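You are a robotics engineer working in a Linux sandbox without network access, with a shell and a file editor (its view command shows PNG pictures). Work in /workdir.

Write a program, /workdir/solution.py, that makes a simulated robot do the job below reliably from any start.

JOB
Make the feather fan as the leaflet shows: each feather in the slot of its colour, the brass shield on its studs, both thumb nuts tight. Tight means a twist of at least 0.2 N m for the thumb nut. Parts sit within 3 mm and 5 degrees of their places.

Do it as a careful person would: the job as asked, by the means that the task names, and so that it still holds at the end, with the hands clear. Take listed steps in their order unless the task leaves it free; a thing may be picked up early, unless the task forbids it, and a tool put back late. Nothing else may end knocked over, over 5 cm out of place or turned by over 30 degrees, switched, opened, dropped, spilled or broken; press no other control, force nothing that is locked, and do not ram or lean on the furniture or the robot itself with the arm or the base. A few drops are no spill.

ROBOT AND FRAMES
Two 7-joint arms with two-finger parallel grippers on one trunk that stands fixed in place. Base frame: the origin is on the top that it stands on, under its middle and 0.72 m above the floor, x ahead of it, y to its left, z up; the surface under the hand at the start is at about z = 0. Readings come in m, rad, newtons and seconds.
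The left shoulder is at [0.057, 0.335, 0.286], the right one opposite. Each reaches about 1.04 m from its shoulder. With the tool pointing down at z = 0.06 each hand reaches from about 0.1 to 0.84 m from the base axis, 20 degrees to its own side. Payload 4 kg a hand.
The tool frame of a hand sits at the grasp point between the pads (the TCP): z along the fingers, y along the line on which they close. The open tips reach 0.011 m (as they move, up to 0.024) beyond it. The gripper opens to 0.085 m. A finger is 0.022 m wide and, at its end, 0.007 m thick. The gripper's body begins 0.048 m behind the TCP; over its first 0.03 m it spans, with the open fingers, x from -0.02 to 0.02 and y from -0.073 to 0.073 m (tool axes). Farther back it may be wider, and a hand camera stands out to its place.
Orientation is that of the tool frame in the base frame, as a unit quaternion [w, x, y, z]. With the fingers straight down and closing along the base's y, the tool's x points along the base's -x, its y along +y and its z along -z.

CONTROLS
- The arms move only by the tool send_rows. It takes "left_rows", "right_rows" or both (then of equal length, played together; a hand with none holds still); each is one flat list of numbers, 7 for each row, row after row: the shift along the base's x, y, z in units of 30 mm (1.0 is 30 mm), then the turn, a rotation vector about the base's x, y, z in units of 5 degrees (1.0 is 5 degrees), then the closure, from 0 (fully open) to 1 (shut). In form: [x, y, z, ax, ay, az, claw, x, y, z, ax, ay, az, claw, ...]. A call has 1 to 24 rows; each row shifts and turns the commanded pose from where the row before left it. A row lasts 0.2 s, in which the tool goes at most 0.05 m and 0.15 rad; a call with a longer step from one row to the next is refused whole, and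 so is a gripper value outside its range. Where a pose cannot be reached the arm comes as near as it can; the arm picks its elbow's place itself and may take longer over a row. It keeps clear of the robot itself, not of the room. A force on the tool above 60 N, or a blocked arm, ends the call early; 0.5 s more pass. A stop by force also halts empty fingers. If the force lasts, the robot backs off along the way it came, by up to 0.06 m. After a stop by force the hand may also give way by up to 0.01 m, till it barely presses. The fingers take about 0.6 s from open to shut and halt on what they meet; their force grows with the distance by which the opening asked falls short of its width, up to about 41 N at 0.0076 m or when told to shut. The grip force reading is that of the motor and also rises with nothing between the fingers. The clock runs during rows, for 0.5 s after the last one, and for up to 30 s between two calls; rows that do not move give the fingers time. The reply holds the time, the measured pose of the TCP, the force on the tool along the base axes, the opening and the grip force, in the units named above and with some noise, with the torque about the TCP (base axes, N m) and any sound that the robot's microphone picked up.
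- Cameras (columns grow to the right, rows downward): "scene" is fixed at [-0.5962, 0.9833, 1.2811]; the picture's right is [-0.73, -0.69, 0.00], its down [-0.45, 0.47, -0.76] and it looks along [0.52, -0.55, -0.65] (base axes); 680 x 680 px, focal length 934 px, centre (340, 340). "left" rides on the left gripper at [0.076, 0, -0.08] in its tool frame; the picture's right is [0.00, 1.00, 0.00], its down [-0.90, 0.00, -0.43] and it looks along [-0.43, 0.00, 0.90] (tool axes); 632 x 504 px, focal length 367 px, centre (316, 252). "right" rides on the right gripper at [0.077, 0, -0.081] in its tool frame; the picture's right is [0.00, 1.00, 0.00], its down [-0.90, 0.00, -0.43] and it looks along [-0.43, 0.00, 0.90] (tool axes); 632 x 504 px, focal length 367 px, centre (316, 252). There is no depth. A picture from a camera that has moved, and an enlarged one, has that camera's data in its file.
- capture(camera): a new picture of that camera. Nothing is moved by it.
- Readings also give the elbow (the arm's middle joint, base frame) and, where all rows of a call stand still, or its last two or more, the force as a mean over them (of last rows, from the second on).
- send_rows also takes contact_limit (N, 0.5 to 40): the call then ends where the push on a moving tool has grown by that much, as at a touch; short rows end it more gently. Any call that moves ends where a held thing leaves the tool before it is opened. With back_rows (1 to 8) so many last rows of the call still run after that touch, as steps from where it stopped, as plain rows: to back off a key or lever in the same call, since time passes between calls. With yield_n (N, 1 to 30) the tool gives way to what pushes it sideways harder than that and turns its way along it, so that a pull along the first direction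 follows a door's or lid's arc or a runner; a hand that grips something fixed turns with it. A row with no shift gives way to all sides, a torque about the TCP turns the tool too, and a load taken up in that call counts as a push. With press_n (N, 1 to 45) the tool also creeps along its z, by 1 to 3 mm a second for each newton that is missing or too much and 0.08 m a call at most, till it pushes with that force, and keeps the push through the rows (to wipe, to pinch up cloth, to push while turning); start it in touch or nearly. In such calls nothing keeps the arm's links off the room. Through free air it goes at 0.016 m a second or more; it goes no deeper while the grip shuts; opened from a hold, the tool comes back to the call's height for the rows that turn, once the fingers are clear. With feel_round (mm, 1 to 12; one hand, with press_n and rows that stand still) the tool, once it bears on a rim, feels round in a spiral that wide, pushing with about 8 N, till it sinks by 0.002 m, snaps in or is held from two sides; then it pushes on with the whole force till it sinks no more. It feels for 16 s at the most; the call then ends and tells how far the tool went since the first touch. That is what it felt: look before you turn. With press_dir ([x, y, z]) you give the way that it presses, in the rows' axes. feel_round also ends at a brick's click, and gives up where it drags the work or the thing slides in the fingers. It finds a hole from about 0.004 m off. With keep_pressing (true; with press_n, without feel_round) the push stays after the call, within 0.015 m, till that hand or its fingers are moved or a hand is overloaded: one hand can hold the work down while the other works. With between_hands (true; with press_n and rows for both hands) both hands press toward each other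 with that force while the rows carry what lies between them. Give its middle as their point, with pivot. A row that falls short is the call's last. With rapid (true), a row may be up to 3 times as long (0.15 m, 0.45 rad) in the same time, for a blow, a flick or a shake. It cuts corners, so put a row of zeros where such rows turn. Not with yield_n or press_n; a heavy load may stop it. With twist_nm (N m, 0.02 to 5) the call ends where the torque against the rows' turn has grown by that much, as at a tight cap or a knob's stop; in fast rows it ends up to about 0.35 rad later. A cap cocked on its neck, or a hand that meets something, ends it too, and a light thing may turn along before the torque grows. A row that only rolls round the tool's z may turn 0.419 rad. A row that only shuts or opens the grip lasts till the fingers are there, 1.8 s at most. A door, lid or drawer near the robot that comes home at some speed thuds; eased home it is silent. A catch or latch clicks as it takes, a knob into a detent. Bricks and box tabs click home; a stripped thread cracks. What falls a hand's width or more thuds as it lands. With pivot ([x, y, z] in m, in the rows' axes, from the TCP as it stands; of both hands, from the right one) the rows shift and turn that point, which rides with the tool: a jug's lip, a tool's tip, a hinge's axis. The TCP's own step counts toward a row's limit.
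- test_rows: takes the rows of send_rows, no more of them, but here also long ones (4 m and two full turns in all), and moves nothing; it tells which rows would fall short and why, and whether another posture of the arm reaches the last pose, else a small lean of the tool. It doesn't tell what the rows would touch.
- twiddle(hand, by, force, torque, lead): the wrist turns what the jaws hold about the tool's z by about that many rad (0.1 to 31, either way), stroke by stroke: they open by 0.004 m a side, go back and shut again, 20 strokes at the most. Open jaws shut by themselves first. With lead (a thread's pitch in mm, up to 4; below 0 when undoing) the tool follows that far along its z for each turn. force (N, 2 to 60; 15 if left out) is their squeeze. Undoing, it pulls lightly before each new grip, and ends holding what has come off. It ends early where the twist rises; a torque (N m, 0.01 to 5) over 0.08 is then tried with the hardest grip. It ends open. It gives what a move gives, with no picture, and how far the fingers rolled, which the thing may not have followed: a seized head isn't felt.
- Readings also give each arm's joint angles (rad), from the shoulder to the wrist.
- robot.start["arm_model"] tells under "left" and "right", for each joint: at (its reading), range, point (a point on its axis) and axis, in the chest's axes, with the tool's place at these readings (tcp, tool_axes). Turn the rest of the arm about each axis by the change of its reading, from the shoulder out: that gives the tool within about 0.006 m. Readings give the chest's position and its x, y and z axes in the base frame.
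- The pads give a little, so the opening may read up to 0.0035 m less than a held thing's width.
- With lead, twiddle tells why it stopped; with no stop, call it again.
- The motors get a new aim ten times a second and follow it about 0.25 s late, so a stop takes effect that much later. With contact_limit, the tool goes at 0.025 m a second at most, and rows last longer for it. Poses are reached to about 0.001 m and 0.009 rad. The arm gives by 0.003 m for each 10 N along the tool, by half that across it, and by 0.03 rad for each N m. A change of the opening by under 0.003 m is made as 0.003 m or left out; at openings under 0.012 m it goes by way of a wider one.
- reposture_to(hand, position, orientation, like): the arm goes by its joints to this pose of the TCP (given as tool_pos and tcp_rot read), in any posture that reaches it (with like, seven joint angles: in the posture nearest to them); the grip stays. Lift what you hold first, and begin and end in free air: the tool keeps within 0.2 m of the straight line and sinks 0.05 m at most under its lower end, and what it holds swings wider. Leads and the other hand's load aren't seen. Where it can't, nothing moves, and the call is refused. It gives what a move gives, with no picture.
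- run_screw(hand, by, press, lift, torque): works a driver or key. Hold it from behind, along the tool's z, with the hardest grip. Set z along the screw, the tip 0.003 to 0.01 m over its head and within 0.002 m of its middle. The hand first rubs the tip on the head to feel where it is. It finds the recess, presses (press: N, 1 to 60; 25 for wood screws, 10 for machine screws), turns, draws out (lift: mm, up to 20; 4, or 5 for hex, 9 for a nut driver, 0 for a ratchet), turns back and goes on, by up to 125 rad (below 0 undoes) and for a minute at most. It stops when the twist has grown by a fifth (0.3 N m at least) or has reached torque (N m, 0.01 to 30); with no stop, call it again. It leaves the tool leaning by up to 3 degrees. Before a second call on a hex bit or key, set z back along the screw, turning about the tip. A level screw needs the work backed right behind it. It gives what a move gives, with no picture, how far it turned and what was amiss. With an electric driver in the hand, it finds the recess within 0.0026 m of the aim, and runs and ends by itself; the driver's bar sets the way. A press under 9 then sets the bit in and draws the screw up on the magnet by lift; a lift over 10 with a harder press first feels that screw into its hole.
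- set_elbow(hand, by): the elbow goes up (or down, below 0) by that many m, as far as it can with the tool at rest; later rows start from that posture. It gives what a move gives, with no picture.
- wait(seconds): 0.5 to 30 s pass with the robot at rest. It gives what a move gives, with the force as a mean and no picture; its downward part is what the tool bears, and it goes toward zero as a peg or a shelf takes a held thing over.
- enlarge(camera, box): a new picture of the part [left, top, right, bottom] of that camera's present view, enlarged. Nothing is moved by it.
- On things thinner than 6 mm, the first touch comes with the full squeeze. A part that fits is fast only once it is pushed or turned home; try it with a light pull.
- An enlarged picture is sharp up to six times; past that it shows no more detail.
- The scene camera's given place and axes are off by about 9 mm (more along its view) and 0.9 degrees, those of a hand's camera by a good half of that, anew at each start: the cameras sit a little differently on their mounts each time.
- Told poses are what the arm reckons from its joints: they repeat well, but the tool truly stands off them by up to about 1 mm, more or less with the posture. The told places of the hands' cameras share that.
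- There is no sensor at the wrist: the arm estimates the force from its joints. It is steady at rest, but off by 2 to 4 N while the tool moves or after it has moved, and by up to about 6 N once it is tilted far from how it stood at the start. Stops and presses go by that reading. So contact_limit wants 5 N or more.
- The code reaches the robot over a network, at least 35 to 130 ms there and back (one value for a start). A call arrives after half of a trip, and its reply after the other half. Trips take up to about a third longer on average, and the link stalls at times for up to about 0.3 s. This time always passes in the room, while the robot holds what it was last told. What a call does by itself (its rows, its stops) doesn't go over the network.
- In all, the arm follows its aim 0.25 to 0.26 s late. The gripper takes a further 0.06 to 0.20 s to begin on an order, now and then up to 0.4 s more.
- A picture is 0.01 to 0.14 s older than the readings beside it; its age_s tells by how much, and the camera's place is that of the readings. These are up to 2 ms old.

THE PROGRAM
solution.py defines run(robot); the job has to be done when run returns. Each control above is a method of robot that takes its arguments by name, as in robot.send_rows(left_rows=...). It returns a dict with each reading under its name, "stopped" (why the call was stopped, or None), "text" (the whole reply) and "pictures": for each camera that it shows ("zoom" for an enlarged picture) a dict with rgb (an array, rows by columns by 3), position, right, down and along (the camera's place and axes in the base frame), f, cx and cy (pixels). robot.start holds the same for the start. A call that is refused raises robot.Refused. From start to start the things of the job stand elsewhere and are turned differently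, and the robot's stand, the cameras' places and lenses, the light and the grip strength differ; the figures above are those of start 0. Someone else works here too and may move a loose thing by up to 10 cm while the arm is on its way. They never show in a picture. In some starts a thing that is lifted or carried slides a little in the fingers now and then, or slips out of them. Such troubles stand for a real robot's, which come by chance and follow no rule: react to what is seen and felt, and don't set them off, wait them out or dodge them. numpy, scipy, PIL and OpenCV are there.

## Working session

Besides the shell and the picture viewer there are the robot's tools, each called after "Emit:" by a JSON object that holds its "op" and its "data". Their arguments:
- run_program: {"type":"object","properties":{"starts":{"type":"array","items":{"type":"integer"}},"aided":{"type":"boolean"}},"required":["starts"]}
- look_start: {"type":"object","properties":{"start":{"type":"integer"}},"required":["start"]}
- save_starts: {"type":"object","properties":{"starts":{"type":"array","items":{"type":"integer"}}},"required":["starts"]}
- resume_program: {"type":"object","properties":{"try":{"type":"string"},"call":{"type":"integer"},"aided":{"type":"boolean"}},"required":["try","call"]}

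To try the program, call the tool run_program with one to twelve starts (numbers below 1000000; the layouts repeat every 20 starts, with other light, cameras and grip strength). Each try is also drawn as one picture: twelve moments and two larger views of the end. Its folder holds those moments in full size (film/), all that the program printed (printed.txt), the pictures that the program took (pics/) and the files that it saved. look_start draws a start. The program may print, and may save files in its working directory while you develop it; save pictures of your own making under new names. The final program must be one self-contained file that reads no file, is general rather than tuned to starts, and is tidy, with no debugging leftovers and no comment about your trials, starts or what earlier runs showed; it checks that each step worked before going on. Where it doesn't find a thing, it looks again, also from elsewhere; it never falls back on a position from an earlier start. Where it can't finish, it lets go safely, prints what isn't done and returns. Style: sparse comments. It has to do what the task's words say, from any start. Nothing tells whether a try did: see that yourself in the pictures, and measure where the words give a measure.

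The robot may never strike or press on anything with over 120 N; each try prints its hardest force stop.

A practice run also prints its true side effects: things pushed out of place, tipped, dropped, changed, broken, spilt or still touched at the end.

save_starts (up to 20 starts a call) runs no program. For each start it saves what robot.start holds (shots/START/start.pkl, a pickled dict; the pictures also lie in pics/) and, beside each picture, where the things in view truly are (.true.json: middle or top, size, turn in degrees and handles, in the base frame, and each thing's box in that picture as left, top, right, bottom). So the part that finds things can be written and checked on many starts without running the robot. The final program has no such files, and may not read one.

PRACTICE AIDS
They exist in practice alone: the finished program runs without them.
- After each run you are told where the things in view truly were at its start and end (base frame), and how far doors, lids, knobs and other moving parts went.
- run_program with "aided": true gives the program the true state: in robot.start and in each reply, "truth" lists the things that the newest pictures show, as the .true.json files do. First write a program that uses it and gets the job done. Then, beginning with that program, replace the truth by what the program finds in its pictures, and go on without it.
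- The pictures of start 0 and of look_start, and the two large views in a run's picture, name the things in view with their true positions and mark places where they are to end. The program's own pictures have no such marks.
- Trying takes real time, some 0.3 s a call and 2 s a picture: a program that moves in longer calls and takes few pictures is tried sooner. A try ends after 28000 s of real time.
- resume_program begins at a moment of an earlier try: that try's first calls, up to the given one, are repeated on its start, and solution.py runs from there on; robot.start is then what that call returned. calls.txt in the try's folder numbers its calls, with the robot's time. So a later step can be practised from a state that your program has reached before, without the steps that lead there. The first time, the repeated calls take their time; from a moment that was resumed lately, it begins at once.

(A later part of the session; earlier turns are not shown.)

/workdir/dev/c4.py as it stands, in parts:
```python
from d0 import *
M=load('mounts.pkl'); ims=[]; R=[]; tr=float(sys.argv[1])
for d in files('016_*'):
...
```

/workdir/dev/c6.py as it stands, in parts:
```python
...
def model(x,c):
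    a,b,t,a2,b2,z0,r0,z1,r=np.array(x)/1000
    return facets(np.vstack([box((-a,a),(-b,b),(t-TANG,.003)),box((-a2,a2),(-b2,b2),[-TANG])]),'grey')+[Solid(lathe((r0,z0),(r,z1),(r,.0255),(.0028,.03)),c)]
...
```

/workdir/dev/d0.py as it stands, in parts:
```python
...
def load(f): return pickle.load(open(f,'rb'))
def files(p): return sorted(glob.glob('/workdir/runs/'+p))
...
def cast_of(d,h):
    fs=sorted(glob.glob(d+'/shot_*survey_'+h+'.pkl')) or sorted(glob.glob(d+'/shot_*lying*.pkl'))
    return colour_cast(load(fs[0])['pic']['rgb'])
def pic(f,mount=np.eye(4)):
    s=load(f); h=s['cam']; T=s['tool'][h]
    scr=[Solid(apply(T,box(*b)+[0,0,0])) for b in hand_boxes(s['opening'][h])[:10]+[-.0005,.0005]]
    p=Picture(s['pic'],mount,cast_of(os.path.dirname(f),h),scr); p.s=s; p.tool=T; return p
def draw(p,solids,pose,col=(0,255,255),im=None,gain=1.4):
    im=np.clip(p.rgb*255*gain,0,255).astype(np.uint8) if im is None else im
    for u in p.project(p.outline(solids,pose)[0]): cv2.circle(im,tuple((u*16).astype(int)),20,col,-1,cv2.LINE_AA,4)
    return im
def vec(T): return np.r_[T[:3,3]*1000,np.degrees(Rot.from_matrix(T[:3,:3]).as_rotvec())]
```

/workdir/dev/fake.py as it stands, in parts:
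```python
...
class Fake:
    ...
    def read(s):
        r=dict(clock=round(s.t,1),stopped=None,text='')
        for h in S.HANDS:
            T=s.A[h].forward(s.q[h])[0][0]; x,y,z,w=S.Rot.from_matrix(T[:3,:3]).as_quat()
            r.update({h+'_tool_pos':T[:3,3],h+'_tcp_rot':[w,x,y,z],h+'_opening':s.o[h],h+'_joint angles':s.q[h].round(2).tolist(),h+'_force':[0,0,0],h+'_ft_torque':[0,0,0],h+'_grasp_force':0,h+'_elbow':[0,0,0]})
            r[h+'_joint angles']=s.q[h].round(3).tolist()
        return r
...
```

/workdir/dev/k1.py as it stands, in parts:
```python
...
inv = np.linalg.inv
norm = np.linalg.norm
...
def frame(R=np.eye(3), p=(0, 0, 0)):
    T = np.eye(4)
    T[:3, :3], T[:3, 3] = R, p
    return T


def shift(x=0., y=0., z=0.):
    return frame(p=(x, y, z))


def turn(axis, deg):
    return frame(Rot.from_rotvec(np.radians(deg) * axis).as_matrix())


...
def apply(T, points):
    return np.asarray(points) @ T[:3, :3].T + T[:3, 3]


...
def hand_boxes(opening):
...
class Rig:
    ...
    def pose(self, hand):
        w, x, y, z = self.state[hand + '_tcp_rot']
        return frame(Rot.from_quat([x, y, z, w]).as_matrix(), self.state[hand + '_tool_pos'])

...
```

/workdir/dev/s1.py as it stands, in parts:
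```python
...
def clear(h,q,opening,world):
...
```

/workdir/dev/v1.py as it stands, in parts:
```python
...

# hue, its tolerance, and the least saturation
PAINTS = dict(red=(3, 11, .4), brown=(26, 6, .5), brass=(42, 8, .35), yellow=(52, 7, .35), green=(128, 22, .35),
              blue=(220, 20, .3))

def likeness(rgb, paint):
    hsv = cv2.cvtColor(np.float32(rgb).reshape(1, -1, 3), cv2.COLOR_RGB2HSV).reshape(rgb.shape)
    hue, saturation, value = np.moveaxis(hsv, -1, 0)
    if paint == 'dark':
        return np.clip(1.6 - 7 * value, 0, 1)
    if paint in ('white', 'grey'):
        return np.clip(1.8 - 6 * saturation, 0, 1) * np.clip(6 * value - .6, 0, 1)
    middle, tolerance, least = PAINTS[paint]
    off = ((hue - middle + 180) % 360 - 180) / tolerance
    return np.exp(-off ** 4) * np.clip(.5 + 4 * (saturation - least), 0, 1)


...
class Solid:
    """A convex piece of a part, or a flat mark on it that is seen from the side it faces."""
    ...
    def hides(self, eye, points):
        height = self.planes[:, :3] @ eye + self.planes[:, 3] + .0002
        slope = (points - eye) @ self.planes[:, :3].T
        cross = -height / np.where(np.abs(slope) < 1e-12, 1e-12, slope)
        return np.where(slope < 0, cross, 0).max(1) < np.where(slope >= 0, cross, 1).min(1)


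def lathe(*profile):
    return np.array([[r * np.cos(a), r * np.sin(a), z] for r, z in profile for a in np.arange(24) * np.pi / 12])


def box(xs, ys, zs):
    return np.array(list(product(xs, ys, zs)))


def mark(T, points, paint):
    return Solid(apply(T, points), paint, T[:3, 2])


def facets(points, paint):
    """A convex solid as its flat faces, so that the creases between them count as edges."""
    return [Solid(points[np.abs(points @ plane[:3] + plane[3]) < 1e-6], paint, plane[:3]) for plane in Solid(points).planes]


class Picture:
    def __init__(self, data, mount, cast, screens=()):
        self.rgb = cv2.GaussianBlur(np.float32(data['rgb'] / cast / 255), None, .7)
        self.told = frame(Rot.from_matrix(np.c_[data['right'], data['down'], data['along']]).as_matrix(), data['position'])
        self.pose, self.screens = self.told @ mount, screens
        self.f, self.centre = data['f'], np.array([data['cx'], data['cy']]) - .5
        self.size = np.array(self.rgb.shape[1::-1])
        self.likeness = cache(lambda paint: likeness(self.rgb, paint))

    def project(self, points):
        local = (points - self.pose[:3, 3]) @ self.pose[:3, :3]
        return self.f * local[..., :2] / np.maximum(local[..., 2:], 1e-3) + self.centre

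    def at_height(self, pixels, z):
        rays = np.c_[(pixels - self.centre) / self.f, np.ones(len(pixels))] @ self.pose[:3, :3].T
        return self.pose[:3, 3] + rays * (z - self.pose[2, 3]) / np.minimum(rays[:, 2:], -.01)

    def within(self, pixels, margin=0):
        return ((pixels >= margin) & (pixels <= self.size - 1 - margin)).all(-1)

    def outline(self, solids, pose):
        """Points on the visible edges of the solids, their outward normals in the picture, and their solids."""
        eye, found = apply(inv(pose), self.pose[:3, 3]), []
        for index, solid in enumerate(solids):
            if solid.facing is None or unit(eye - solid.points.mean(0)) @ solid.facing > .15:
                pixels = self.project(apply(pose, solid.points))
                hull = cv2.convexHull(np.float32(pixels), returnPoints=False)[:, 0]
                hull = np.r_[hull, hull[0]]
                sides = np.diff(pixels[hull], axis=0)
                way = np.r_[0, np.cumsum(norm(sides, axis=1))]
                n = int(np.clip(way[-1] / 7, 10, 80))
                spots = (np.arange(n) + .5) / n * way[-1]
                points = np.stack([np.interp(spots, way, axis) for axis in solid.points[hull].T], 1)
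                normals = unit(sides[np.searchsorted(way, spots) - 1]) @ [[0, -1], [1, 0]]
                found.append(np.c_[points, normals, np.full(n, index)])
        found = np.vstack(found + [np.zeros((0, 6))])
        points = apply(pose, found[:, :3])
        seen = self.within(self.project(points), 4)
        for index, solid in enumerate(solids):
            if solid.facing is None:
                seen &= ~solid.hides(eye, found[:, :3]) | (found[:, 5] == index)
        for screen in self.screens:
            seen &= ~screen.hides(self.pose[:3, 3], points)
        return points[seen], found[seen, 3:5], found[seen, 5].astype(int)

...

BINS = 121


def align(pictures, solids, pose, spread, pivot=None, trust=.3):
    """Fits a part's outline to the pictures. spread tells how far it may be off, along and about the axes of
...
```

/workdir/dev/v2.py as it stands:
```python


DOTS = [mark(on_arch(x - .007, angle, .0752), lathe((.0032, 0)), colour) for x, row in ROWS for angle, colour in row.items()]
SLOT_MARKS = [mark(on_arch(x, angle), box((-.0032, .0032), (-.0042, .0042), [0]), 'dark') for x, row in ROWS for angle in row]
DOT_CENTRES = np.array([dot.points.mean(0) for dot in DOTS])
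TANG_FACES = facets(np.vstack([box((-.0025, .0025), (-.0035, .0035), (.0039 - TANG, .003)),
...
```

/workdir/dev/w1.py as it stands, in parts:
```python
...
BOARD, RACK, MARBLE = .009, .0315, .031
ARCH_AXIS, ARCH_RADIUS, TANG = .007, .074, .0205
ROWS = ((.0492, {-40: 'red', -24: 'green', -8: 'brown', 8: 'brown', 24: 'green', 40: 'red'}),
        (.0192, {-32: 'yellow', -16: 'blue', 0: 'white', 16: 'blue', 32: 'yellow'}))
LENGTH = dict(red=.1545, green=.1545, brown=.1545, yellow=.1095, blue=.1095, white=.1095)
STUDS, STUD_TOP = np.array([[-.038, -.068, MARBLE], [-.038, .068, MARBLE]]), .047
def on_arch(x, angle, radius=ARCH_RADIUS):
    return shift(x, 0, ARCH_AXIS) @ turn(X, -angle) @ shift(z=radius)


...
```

```bash
cd /workdir/dev
sed -i 's/box((-.0025, .0025), (-.0035, .0035)/box((-.00253, .00253), (-.00353, .00353)/' v2.py
cat > c8.py <<'E'
from d0 import *
M=load('mounts.pkl'); d=files('016_start14')[0]
def rect(p,F,ys,zs,s):
    A=np.arange(ys[0]*s,ys[1]*s)/s; B=np.arange(zs[1]*s,zs[0]*s,-1)/s
    Xp=apply(F,np.stack(np.broadcast_arrays(0,A[None]/1000,B[:,None]/1000),-1))
    im=np.clip(cv2.remap(p.rgb,np.float32(p.project(Xp)),None,cv2.INTER_CUBIC)*350,0,255).astype(np.uint8); o=im.copy()
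    for z in range(zs[0],zs[1],10): cv2.line(o,(0,(zs[1]-z)*s),(999,(zs[1]-z)*s),(0,255,255)); cv2.putText(im,str(z),(2,(zs[1]-z)*s-2),0,.4,(0,255,255))
    for y in range(ys[0],ys[1],10): cv2.line(o,((y-ys[0])*s,0),((y-ys[0])*s,999),(0,255,255))
    return cv2.addWeighted(im,.7,o,.3,0)
P=lambda n:(lambda f:pic(f,M[d,load(f)['cam']]))(glob.glob(d+'/shot_%03d*'%n)[0])
ims=[rect(P(6),shift(.3,.265,RACK),(-30,30),(-10,160),5),rect(P(5),shift(.38,.419,RACK),(-30,30),(-10,160),5),rect(P(5),shift(.3,.389,RACK),(-30,30),(-10,160),5),rect(P(0),shift(.3,-.359,RACK),(-30,30),(-10,160),5),rect(P(1),shift(.38,-.265,RACK),(-30,30),(-10,160),5)]
cv2.imwrite('../pics/m.png',np.hstack(ims)[...,::-1])
E
python c8.py
cat > c9.py <<'E'
from d0 import *
M=load('mounts.pkl'); d=files('016_start14')[0]
P=lambda n:(lambda f:pic(f,M[d,load(f)['cam']]))(glob.glob(d+'/shot_%03d*'%n)[0])
S0=shift(.209,-.29,.017)
def shield(x):
    a,b,w,t,hx,hy,hr,cx,cr,cz,kr,k0,k1=np.array(x)/1000
    return [Solid(box((a,b),(-w,w),(0,t)),'brass'),Solid([[xx,cr*np.cos(q),cz+cr*np.sin(q)] for xx in (cx-.003,cx) for q in np.linspace(0,np.pi,17)],'brass'),Solid(lathe((kr,k0),(kr,k1),(kr*.7,k1+.003)),'brass')]+[mark(shift(hx,s*hy,t),lathe((hr,0)),None) for s in(-1,1)]
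def nut(x):
    r,h,hr=np.array(x)/1000
    return [Solid(lathe((r,0),(r,-h)),'brass'),mark(np.eye(4),lathe((r,0)),'brass'),mark(np.eye(4),lathe((hr,0)),'dark')]
def opt(model,x,L,spread):
    def ev(x): return np.mean([align([p],model(x),F,spread,trust=.5)[1].sum() for p,F in L])
    x=np.array(x,float); best=ev(x); print(best)
    for st in (1,.4,.2):
      for i in range(len(x)):
        for sg in (1,-1):
            moved=False
            while True:
                y=x.copy(); y[i]+=sg*st; e=ev(y)
                if e<=best: break
                x,best,moved=y,e,True
            if moved: break
      print(x,best,flush=True)
    for p,F in L:
        G,s=align([p],model(x),F,spread); print(vec(inv(F)@G).round(1),s.round(2)); ims.append(draw(p,model(x),G))
ims=[]
opt(shield,[-20,32,82,3,-6,68,4.35,32,47,3,9,8,17],[(P(n),S0) for n in (0,103,104,105)]+[(P(111),shift(.278,.085,.031))],(1.5,1.5,.5,.3,.3,.7))
opt(nut,[12.7,9,3.3],[(P(112),shift(.215,.27,.022)),(P(113),shift(.215,.27,.022)),(P(133),shift(.215,.34,.022))],(1.5,1.5,.3,.3,.3,.1))
ims=[cv2.resize(i,None,fx=.7,fy=.7) for i in ims]
cv2.imwrite('../pics/m2.png',np.vstack([np.hstack(ims[:4]),np.hstack(ims[4:])])[...,::-1])
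E
python c9.py
```

```text
1.8288680484864586
[-19.    31.    82.     2.    -6.    68.     3.35  32.    46.     3.     9.     9.    19.  ] 2.4309113120419963
[-19.4   31.8   82.     2.    -6.    68.     3.75  32.    46.     2.6    9.     9.4   19.  ] 2.5296730180876805
[-19.4   31.8   82.     2.    -6.    68.2    3.55  32.2   46.2    2.6    9.     9.2   19.2 ] 2.6048523884047454
[-2.1  0.9  0.2  0.1 -0.   0.1] [0.69 0.42 0.48 0.61 0.69]
[-0.6 -0.3  0.2  0.2 -0.2  0.2] [0.67 0.37 0.45 0.65 0.65]
[ 0.1 -0.2  0.5  0.1  0.   0.1] [0.68 0.27 0.31 0.7  0.68]
[ 0.8  0.3  0.3  0.   0.1 -0.1] [0.6  0.34 0.26 0.53 0.7 ]
[ 1.  -0.2  0.4  0.1 -0.1 -0.1] [0.59 0.26 0.43 0.43 0.38]
0.9938078136775385
[12.7 10.   3.3] 0.994924301915855
[12.3  8.8  3.3] 1.6766508226362404
[12.3  8.8  3.3] 1.6766508226362404
[-0.1  0.4 -0.   0.  -0.  -0. ] [0.52 0.57 0.58]
[ 1.1  0.4 -0.2 -0.2  0.3  0. ] [0.39 0.52 0.72]
[ 0.6  0.9 -0.1 -0.2  0.   0. ] [0.42 0.6  0.71]
```

View /workdir/pics/m.png

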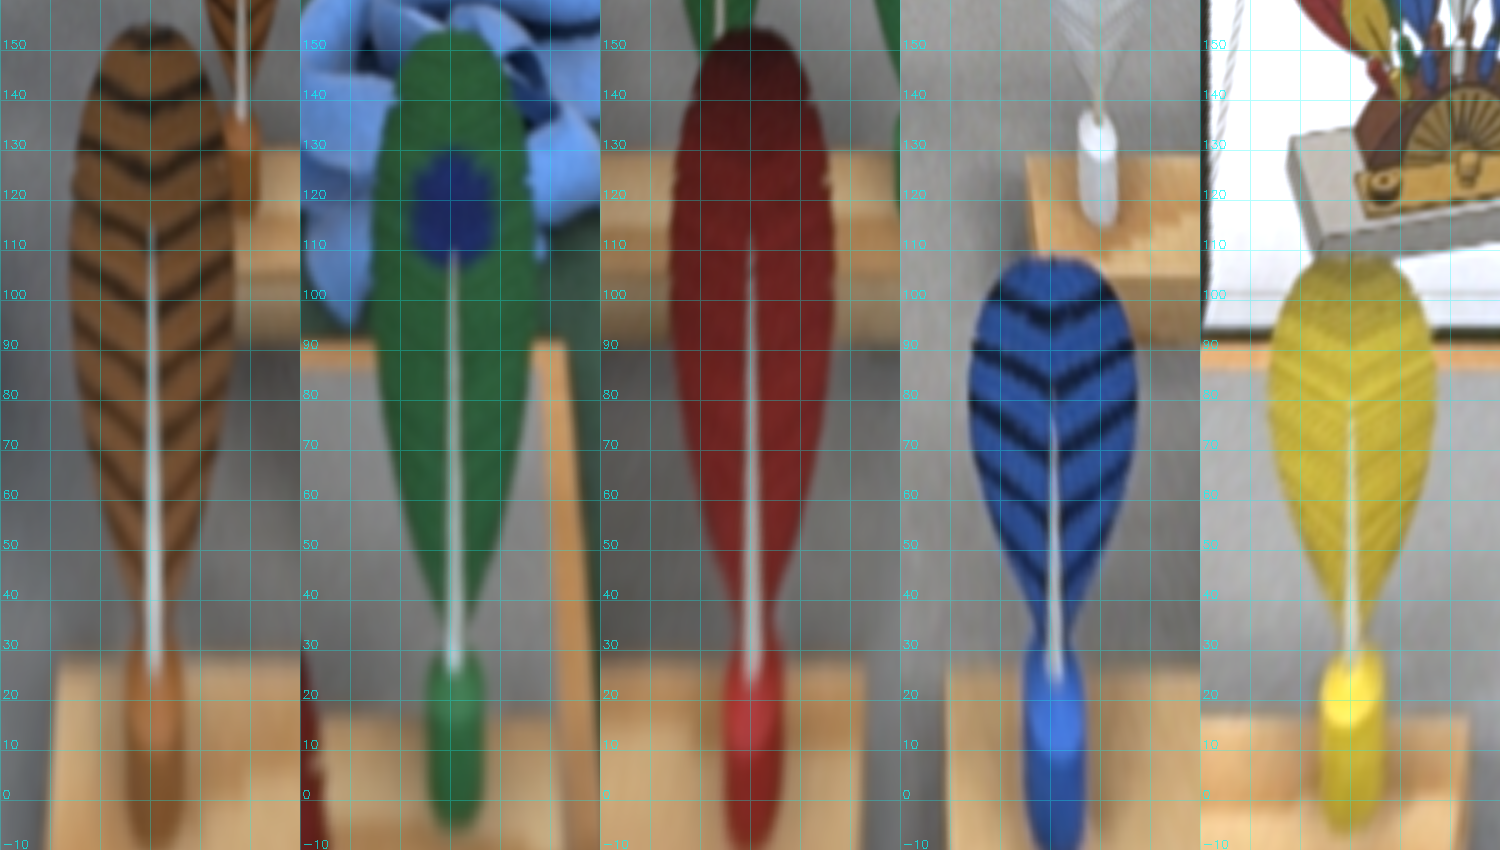

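View /workdir/pics/m2.png

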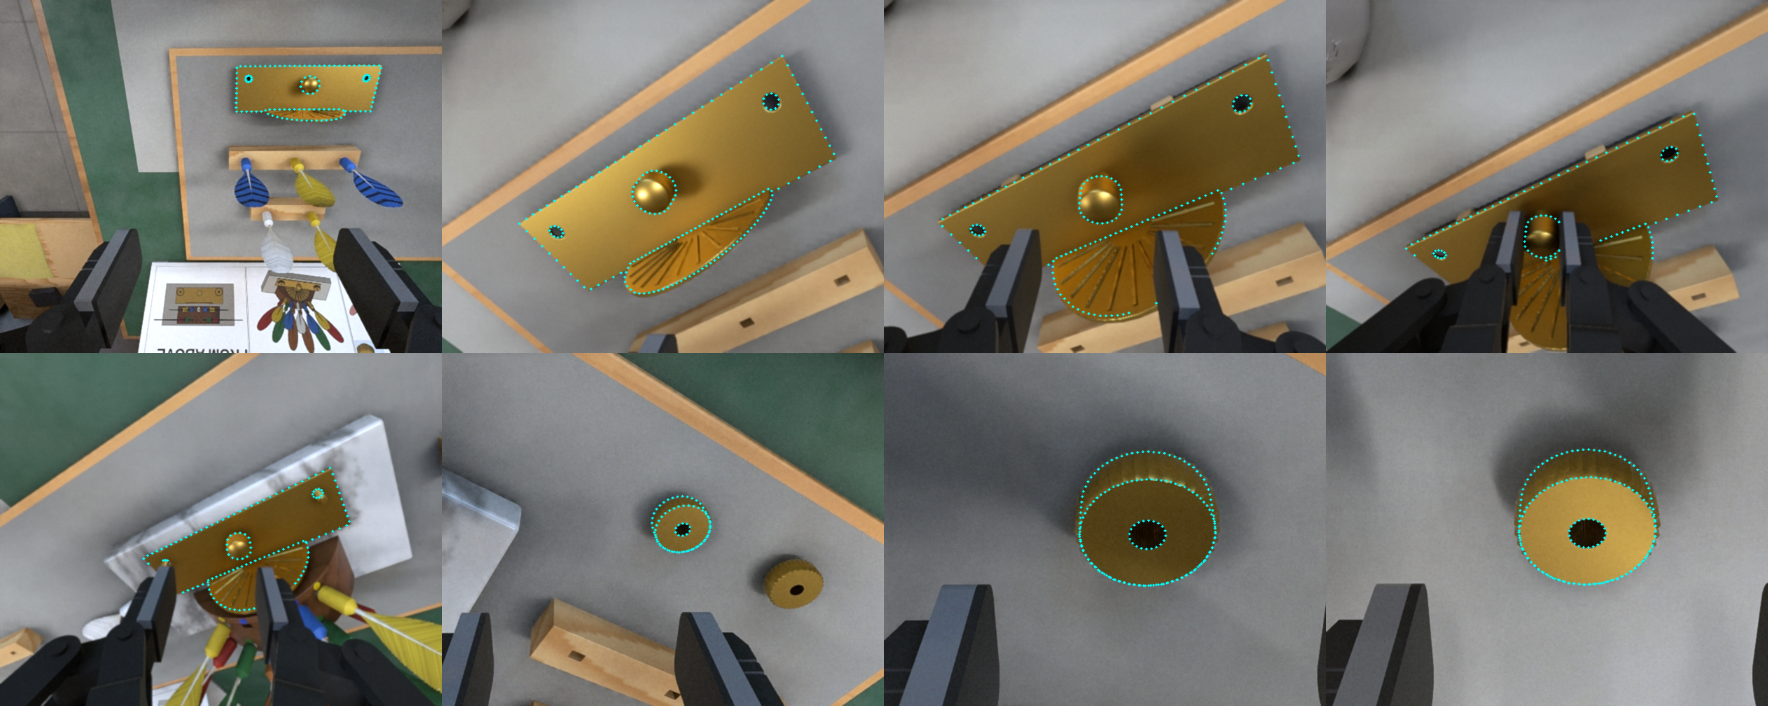

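```bash
cd /workdir/dev; python - <<'E'
s=open('v1.py').read()
s=s.replace("blue=(220, 20, .3))","blue=(220, 20, .3), wood=(33, 8, .2))")
s=s.replace('''    if paint in ('white', 'grey'):
        return np.clip(1.8 - 6 * saturation, 0, 1) * np.clip(6 * value - .6, 0, 1)
''','''    if paint in ('white', 'grey'):
        return np.clip(1.8 - 6 * saturation, 0, 1) * np.clip(6 * value - .6, 0, 1)
''')
old=s[s.index('class Picture:'):s.index('    def project(self, points):')]
new='''class Picture:
    def __init__(self, data, mount, cast):
        self.rgb = cv2.GaussianBlur(np.float32(data['rgb'] / cast / 255), None, .7)
        self.told = frame(Rot.from_matrix(np.c_[data['right'], data['down'], data['along']]).as_matrix(), data['position'])
        self.pose, self.f, self.centre = self.told @ mount, data['f'], np.array([data['cx'], data['cy']]) - .5
        self.clear = np.pad(np.ones(np.array(self.rgb.shape[:2]) - 6, np.uint8), 3)
        self.maps = {}

    def hide(self, solids, pose):
        for solid in solids:
            points = apply(pose, solid.points)
            if apply(inv(self.pose), points)[:, 2].min() > .005:
                cv2.fillConvexPoly(self.clear, cv2.convexHull(np.int32(self.project(points).round())), 0)
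        return self

    def map(self, paint):
        if paint not in self.maps:
            like = likeness(self.rgb, paint)
            if paint == 'white':
                value = self.rgb.mean(2)
                around = cv2.medianBlur(np.uint8(200 * value), 2 * int(self.f / 9) + 1) / 200
                like = like * np.clip(4 * (value / (around + .02) - 1), 0, 1)
            self.maps[paint] = cv2.GaussianBlur(np.float32(like), None, 1.2) * self.clear
        return self.maps[paint]

    def pixels(self, points):
        u, v = np.moveaxis(self.project(points) + .5, -1, 0)
        return np.clip(v, 0, self.clear.shape[0] - 1).astype(int), np.clip(u, 0, self.clear.shape[1] - 1).astype(int)

'''
s=s.replace(old,new)
old=s[s.index('    def at_height'):s.index('    def outline')]
s=s.replace(old,'')
s=s.replace("seen = self.within(self.project(points), 4)","seen = self.clear[self.pixels(points)] > 0")
s=s.replace('''        for screen in self.screens:
            seen &= ~screen.hides(self.pose[:3, 3], points)
''','')
s=s.replace("BINS = 121\n\n\n","").replace("# hue, its","BINS = 121\n# hue, its")
s+='''

def share(pictures, points, paint):
    """How much of the paint the pictures show at each set of points."""
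    pixels = [picture.pixels(points) for picture in pictures]
    shown = sum(picture.map(paint)[at].mean(-1) for picture, at in zip(pictures, pixels))
    return shown / np.maximum(sum(picture.clear[at].mean(-1) for picture, at in zip(pictures, pixels)), min(len(pictures), 1.5))


def rate(pictures, probes, poses):
    """probes: (points, paint, weight) with the paint that a part shows there, or for a weight below 0 does not."""
    scores = []
    for T in np.array_split(np.float32(poses), len(poses) // 20000 + 1):
        scores.append(sum(weight * share(pictures, points @ T[:, :3, :3].transpose(0, 2, 1) + T[:, None, :3, 3], paint)
                          for points, paint, weight in probes))
    return np.hstack(scores)


def spots(pictures, paint, area, heights, n, pitch=.003):
    """The n points of a grid over the area (its lowest and highest corner) that show the paint best."""
    grid = np.stack(np.meshgrid(*[np.arange(a, b, pitch) for a, b in zip(*area)], heights), -1).reshape(-1, 1, 3)
    return grid[np.argsort(-share(pictures, np.float32(grid), paint))[:n], 0]


def spread_out(places, turns, anchor):
    """Poses that have each of the turns and bring the anchor to each of the places."""
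    poses = np.tile(np.array(turns), (len(places), 1, 1, 1))
    poses[..., :3, 3] = places[:, None] - poses[..., :3, :3] @ anchor
    return poses.reshape(-1, 4, 4)


def search(pictures, probes, poses, spread, n):
    """The n best places for a part, with their scores, starting from many poses."""
    random, found = np.random.default_rng(0), []
    spread, middle = np.array(spread) * np.repeat([.001, np.pi / 180], 3), probes[0][0].mean(0)
    poses = poses[np.argsort(-rate(pictures, probes, poses))]
    while len(poses) and len(found) < 3 * n:
        best = poses[0]
        apart = [norm((poses - best)[:, :3] @ np.r_[point, 1], axis=1) for point in probes[0][0][[0, -1]]]
        poses = poses[np.maximum(*apart) > .02]
        for scale in .8 ** np.arange(8):
            change = random.normal(0, scale * spread, (200, 6)) * (np.arange(200) > 0)[:, None]
            trials = np.tile(np.eye(4), (200, 1, 1))
            trials[:, :3, :3] = Rot.from_rotvec(change[:, 3:]).as_matrix()
            trials[:, :3, 3] = change[:, :3] + middle - trials[:, :3, :3] @ middle
            scores = rate(pictures, probes, best @ trials)
            best = best @ trials[scores.argmax()]
        found.append((scores.max(), best))
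    return sorted(found, key=lambda entry: -entry[0])[:n]
'''
open('v1.py','w').write(s)
s=open('d0.py').read()
s=s.replace("    scr=[Solid(apply(T,box(*b)+[0,0,0])) for b in hand_boxes(s['opening'][h])[:10]+[-.0005,.0005]]\n","")
s=s.replace("cast_of(os.path.dirname(f),h),scr); ","cast_of(os.path.dirname(f),h)).hide(fingers(s['opening'][h]),T); ")
open('d0.py','w').write(s)
E
cat > v2.py <<'E'


# ---- how the parts look

def fingers(opening):
    return [Solid(box(*b)) for b in hand_boxes(opening)[:10] + [-.0007, .0007]]


def ring(radius, z=0., n=8):
    return lathe((radius, z))[::24 // n]


def vane_edge(colour, margin=0.):
    t, half = np.array([(0, 2.5), (.25, 10), (.4, 14), (.55, 16.2), (.67, 16.6), (.8, 15), (.9, 12), (.97, 8), (1, 3)]).T
    return np.array([[0, side * (h / 1000 + margin), z] for side in (-1, 1)
                     for h, z in zip(half, .028 + t * (LENGTH[colour] - .028))])


def feather_probes(colour):
    edge, outside = vane_edge(colour), vane_edge(colour, .006)
    collar = np.linspace((0, 0, .007), (0, 0, .022), 3)
    return [(np.vstack([collar[:1], edge[[1, 10, 2, 11, 3, 12, 4, 13, 6, 15]] * [1, .55, 1]]), colour, .6), (collar, colour, .4),
            (np.r_[outside[1:8:2], outside[10:17:2], [[0, 0, LENGTH[colour] + .007]]], colour, -.5),
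            (np.r_[ring(.012, .012, 4), ring(.012, .03, 4)][1::2], colour, -.3), (-collar[:2], 'white', .2)]


DOTS = [mark(on_arch(x - .007, angle, .0752), lathe((.0032, 0)), colour) for x, row in ROWS for angle, colour in row.items()]
DOT_CENTRES = np.array([dot.points.mean(0) for dot in DOTS])
MOUTH = box((-.0032, .0032), (-.0042, .0042), [0])
ARCH_MARKS = DOTS + [mark(on_arch(x, angle), MOUTH, 'dark') for x, row in ROWS for angle in row]
FOOT_PROBES = [(np.array([m.points.mean(0) for m in ARCH_MARKS if m.paint == paint]), paint, weight)
               for paint, weight in dict(green=.2, blue=.2, yellow=.2, red=.2, dark=.2).items()]
FOOT_PROBES += [(points + [.014, 0, 0], paint, -weight) for points, paint, weight in FOOT_PROBES]
HOLE_MARKS = [mark(np.eye(4), MOUTH, None), mark(np.eye(4), box((-.012, .012), (-.022, .022), [0]), 'wood')]

TANG_FACES = facets(np.vstack([box((-.00253, .00253), (-.00353, .00353), (.0039 - TANG, .003)),
                               box((-.0011, .0011), (-.0019, .0019), [-TANG])]), 'grey')
COLLAR = {c: Solid(lathe((.004, .0024), (.006, .0045), (.006, .0255), (.0028, .03)), c) for c in LENGTH}
VANE = {c: Solid(np.vstack([vane_edge(c) + side * .0004 * X for side in (-1, 1)]), c) for c in LENGTH}

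SHIELD_LOOK = [Solid(box((-.0197, .032), (-.082, .082), (0, .0025)), 'brass'),
               Solid([[x, .0463 * np.cos(a), .0026 + .0463 * np.sin(a)] for x in (.029, .032)
                      for a in np.linspace(0, np.pi, 17)], 'brass'),
               Solid(lathe((.009, .009), (.009, .019), (.0063, .022)), 'brass')]
SHIELD_LOOK += [mark(shift(-.006, y, .0025), lathe((.0037, 0)), None) for y in STUDS[:, 1]]
SHIELD_PROBES = [(box((-.015, .005, .024), (-.077, -.04, .04, .077), [.0025]), 'brass', 1),
                 (box([-.026], (-.07, -.03, .03, .07), [0]), 'brass', -.3), (box([.039], (-.07, .07), [0]), 'brass', -.2),
                 (box((-.01, .02), (-.089, .089), [0]), 'brass', -.3), (box([-.006], STUDS[:, 1], [.002]), 'brass', -.2)]
NUT_LOOK = [Solid(lathe((.0123, 0), (.0128, -.001), (.0128, -.008), (.0123, -.009)), 'brass'),
            mark(np.eye(4), lathe((.0123, 0)), 'brass'), mark(np.eye(4), lathe((.0033, 0)), 'dark')]
NUT_PROBES = [(ring(.008), 'brass', .7), (np.zeros((1, 3)), 'dark', .3), (ring(.021, -.004), 'brass', -.6)]
YAWS = [turn(Z, a) for a in range(0, 360, 4)]


def find_foot(pictures, area):
    green = FOOT_PROBES[0][0][0]
    poses = spread_out(spots(pictures, 'green', area, [green[2]], 1500, .002), YAWS, green)
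    return search(pictures, FOOT_PROBES, poses, (1.5, 1.5, 0, 0, 0, 2), 1)[0]


def find_standing(pictures, area, colour):
    probes = [(np.linspace((0, 0, .008), (0, 0, .024), 3), colour, .7), (ring(.0095), 'wood', .3), (ring(.012, .02), colour, -.4)]
    poses = spread_out(spots(pictures, colour, area, [RACK + .018], 3000, .002), [np.eye(4)], .018 * Z)
    return search(pictures, probes, poses, (1, 1, 0, 0, 0, 0), 4)


def find_shield(pictures, area, heights):
    poses = spread_out(spots(pictures, 'brass', area, heights, 1500, .005), YAWS, np.array([0, .04, .0025]))
    return search(pictures, SHIELD_PROBES, poses, (3, 3, 1, 1, 1, 2), 3)


def find_nuts(pictures, area, heights):
    poses = spread_out(spots(pictures, 'brass', area, heights, 8000, .002), [np.eye(4)], .008 * X)
    return search(pictures, NUT_PROBES, poses, (1, 1, 0, 0, 0, 0), 4)
E
cat > c10.py <<'E'
from d0 import *
M=load('mounts.pkl'); area=[(.1,-.6),(.6,.6)]
for d in files('01[56]_*'):
    if (d,'left') not in M or d.endswith('4') and not d.endswith('14'): continue
    fs=sorted(glob.glob(d+'/shot_*survey*')); raw=[pic(f) for f in fs]; ps=[pic(f,M[d,load(f)['cam']]) for f in fs]
    t=time.time(); s,F=find_foot(raw[3:],area); print(d[-11:],'foot %.2f'%s,vec(F).round(1)[[0,1,5]],'%.1f'%(time.time()-t),end=' ')
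    t=time.time(); print('shield',[('%.2f'%s,vec(F).round()[[0,1,5]].tolist()) for s,F in find_shield(ps,area,[.0195])][:2],'%.1f'%(time.time()-t),end=' ')
    t=time.time(); print('nuts',[('%.2f'%s,vec(F).round()[:2].tolist()) for s,F in find_nuts(ps,area,[.022])][:3],'%.1f'%(time.time()-t)); t=time.time()
    if d.endswith(('16_start14','16_start5')):
      for c in LENGTH: print('   ',c,[('%.2f'%s,vec(F).round()[:2].tolist()) for s,F in find_standing(ps,area,c)])
      print(time.time()-t)
E
python c10.py
```

```text
/015_start1 foot 0.38 [485.8 359.5 117.2] 0.8 shield [('0.96', [209.0, -290.0, 0.0]), ('0.96', [209.0, -290.0, -0.0])] 1.4 nuts [('0.95', [214.0, 271.0]), ('0.92', [214.0, 341.0]), ('0.72', [203.0, -222.0])] 0.2
/015_start5 foot 0.68 [312.2  87.4   0.6] 0.7 shield [('0.96', [210.0, -290.0, 0.0]), ('0.96', [209.0, -290.0, -0.0])] 1.4 nuts [('0.93', [215.0, 340.0]), ('0.91', [215.0, 270.0]), ('0.69', [202.0, -358.0])] 0.2
/015_start6 foot 0.63 [319.7  70.5   0.6] 0.7 shield [('0.98', [208.0, -291.0, -0.0]), ('0.98', [207.0, -290.0, -0.0])] 1.3 nuts [('0.99', [214.0, 269.0]), ('0.97', [214.0, 340.0]), ('0.73', [201.0, -359.0])] 0.3
/016_start1 foot 0.40 [489.2 361.5 120.2] 0.7 shield [('0.96', [208.0, -290.0, 1.0]), ('0.71', [223.0, -289.0, 180.0])] 1.4 nuts [('0.94', [215.0, 271.0]), ('0.92', [215.0, 340.0]), ('0.72', [202.0, -221.0])] 0.2
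016_start13 foot 0.40 [490.5 359.8 120.8] 0.7 shield [('0.92', [208.0, -291.0, -1.0]), ('0.69', [223.0, -292.0, 180.0])] 1.4 nuts [('0.96', [214.0, 269.0]), ('0.93', [215.0, 339.0]), ('0.72', [202.0, -222.0])] 0.2
016_start14 foot 0.32 [440.7 398.7 -92.7] 0.7 shield [('0.98', [207.0, -290.0, 0.0]), ('0.72', [199.0, -290.0, -7.0])] 1.3 nuts [('0.90', [214.0, 271.0]), ('0.89', [214.0, 341.0]), ('0.72', [201.0, -221.0])] 0.2
    red [('0.91', [297.0, 388.0]), ('0.90', [298.0, 327.0]), ('0.57', [378.0, 388.0]), ('0.57', [379.0, 347.0])]
    green [('0.85', [377.0, 419.0]), ('0.54', [508.0, 399.0]), ('0.49', [548.0, 424.0]), ('0.47', [522.0, 405.0])]
    brown [('0.90', [297.0, 269.0]), ('0.81', [378.0, 300.0]), ('0.50', [379.0, 76.0]), ('0.42', [370.0, 130.0])]
    yellow [('0.88', [297.0, -296.0]), ('0.86', [379.0, -263.0]), ('0.41', [203.0, -290.0]), ('0.38', [455.0, -232.0])]
    blue [('0.90', [296.0, -356.0]), ('0.89', [296.0, -236.0]), ('0.45', [508.0, 388.0]), ('0.43', [484.0, 377.0])]
    white [('0.86', [377.0, -327.0]), ('0.62', [384.0, 129.0]), ('0.56', [244.0, 172.0]), ('0.56', [468.0, -266.0])]
1.9905903339385986
/016_start5 foot 0.70 [312.3  87.6   0.4] 0.7 shield [('0.97', [210.0, -289.0, 0.0]), ('0.96', [210.0, -289.0, 0.0])] 1.3 nuts [('0.92', [216.0, 270.0]), ('0.91', [216.0, 340.0]), ('0.67', [203.0, -358.0])] 0.2
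    red [('0.91', [298.0, 387.0]), ('0.90', [298.0, 327.0]), ('0.56', [382.0, 349.0]), ('0.56', [383.0, 390.0])]
    green [('0.83', [377.0, 418.0]), ('0.51', [510.0, 399.0]), ('0.48', [545.0, 428.0]), ('0.43', [477.0, 400.0])]
    brown [('0.88', [298.0, 268.0]), ('0.76', [381.0, 299.0]), ('0.46', [374.0, 125.0]), ('0.43', [457.0, 289.0])]
    yellow [('0.89', [300.0, -296.0]), ('0.86', [381.0, -264.0]), ('0.41', [204.0, -290.0]), ('0.34', [317.0, -281.0])]
    blue [('0.91', [298.0, -357.0]), ('0.89', [298.0, -237.0]), ('0.46', [515.0, 390.0]), ('0.43', [480.0, 376.0])]
    white [('0.86', [377.0, -326.0]), ('0.63', [400.0, 436.0]), ('0.56', [245.0, 170.0]), ('0.55', [352.0, 178.0])]
2.0850980281829834
/016_start8 foot 0.72 [302.7  91.2  -0. ] 0.7 shield [('0.97', [209.0, -289.0, -0.0]), ('0.97', [209.0, -289.0, 0.0])] 1.4 nuts [('0.98', [214.0, 270.0]), ('0.96', [215.0, 340.0]), ('0.70', [202.0, -358.0])] 0.2
/016_start9 foot 0.67 [313.5  75.5  -0.3] 0.7 shield [('0.98', [208.0, -290.0, 0.0]), ('0.98', [208.0, -290.0, 1.0])] 1.3 nuts [('0.97', [214.0, 270.0]), ('0.95', [214.0, 340.0]), ('0.71', [202.0, -359.0])] 0.3
```

```bash
cd /workdir; ls dev; wc -l dev/k1.py dev/w1.py dev/v1.py dev/v2.py dev/j0.py dev/x4.py dev/x0.py
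```

```text
ba.py
base.py
base2.py
c1.py
c10.py
c2.py
c3.py
c4.py
c5.py
c6.py
c7.py
c8.py
c9.py
cal2.pkl
ctl.py
d0.py
fake.py
j0.py
k1.py
kin.py
m2.py
mont.py
mounts.pkl
r2.py
r3.py
r4.py
reach.py
rect.py
s1.py
s2.py
sh.py
t1.py
t2.py
t3.py
t4.py
t5.py
t6.py
v1.py
v2.py
w1.py
x0.py
x1.py
x2.py
x3.py
x4.py
x5.py
  327 dev/k1.py
   62 dev/w1.py
  217 dev/v1.py
   74 dev/v2.py
   73 dev/j0.py
  127 dev/x4.py
   41 dev/x0.py
  921 total
```

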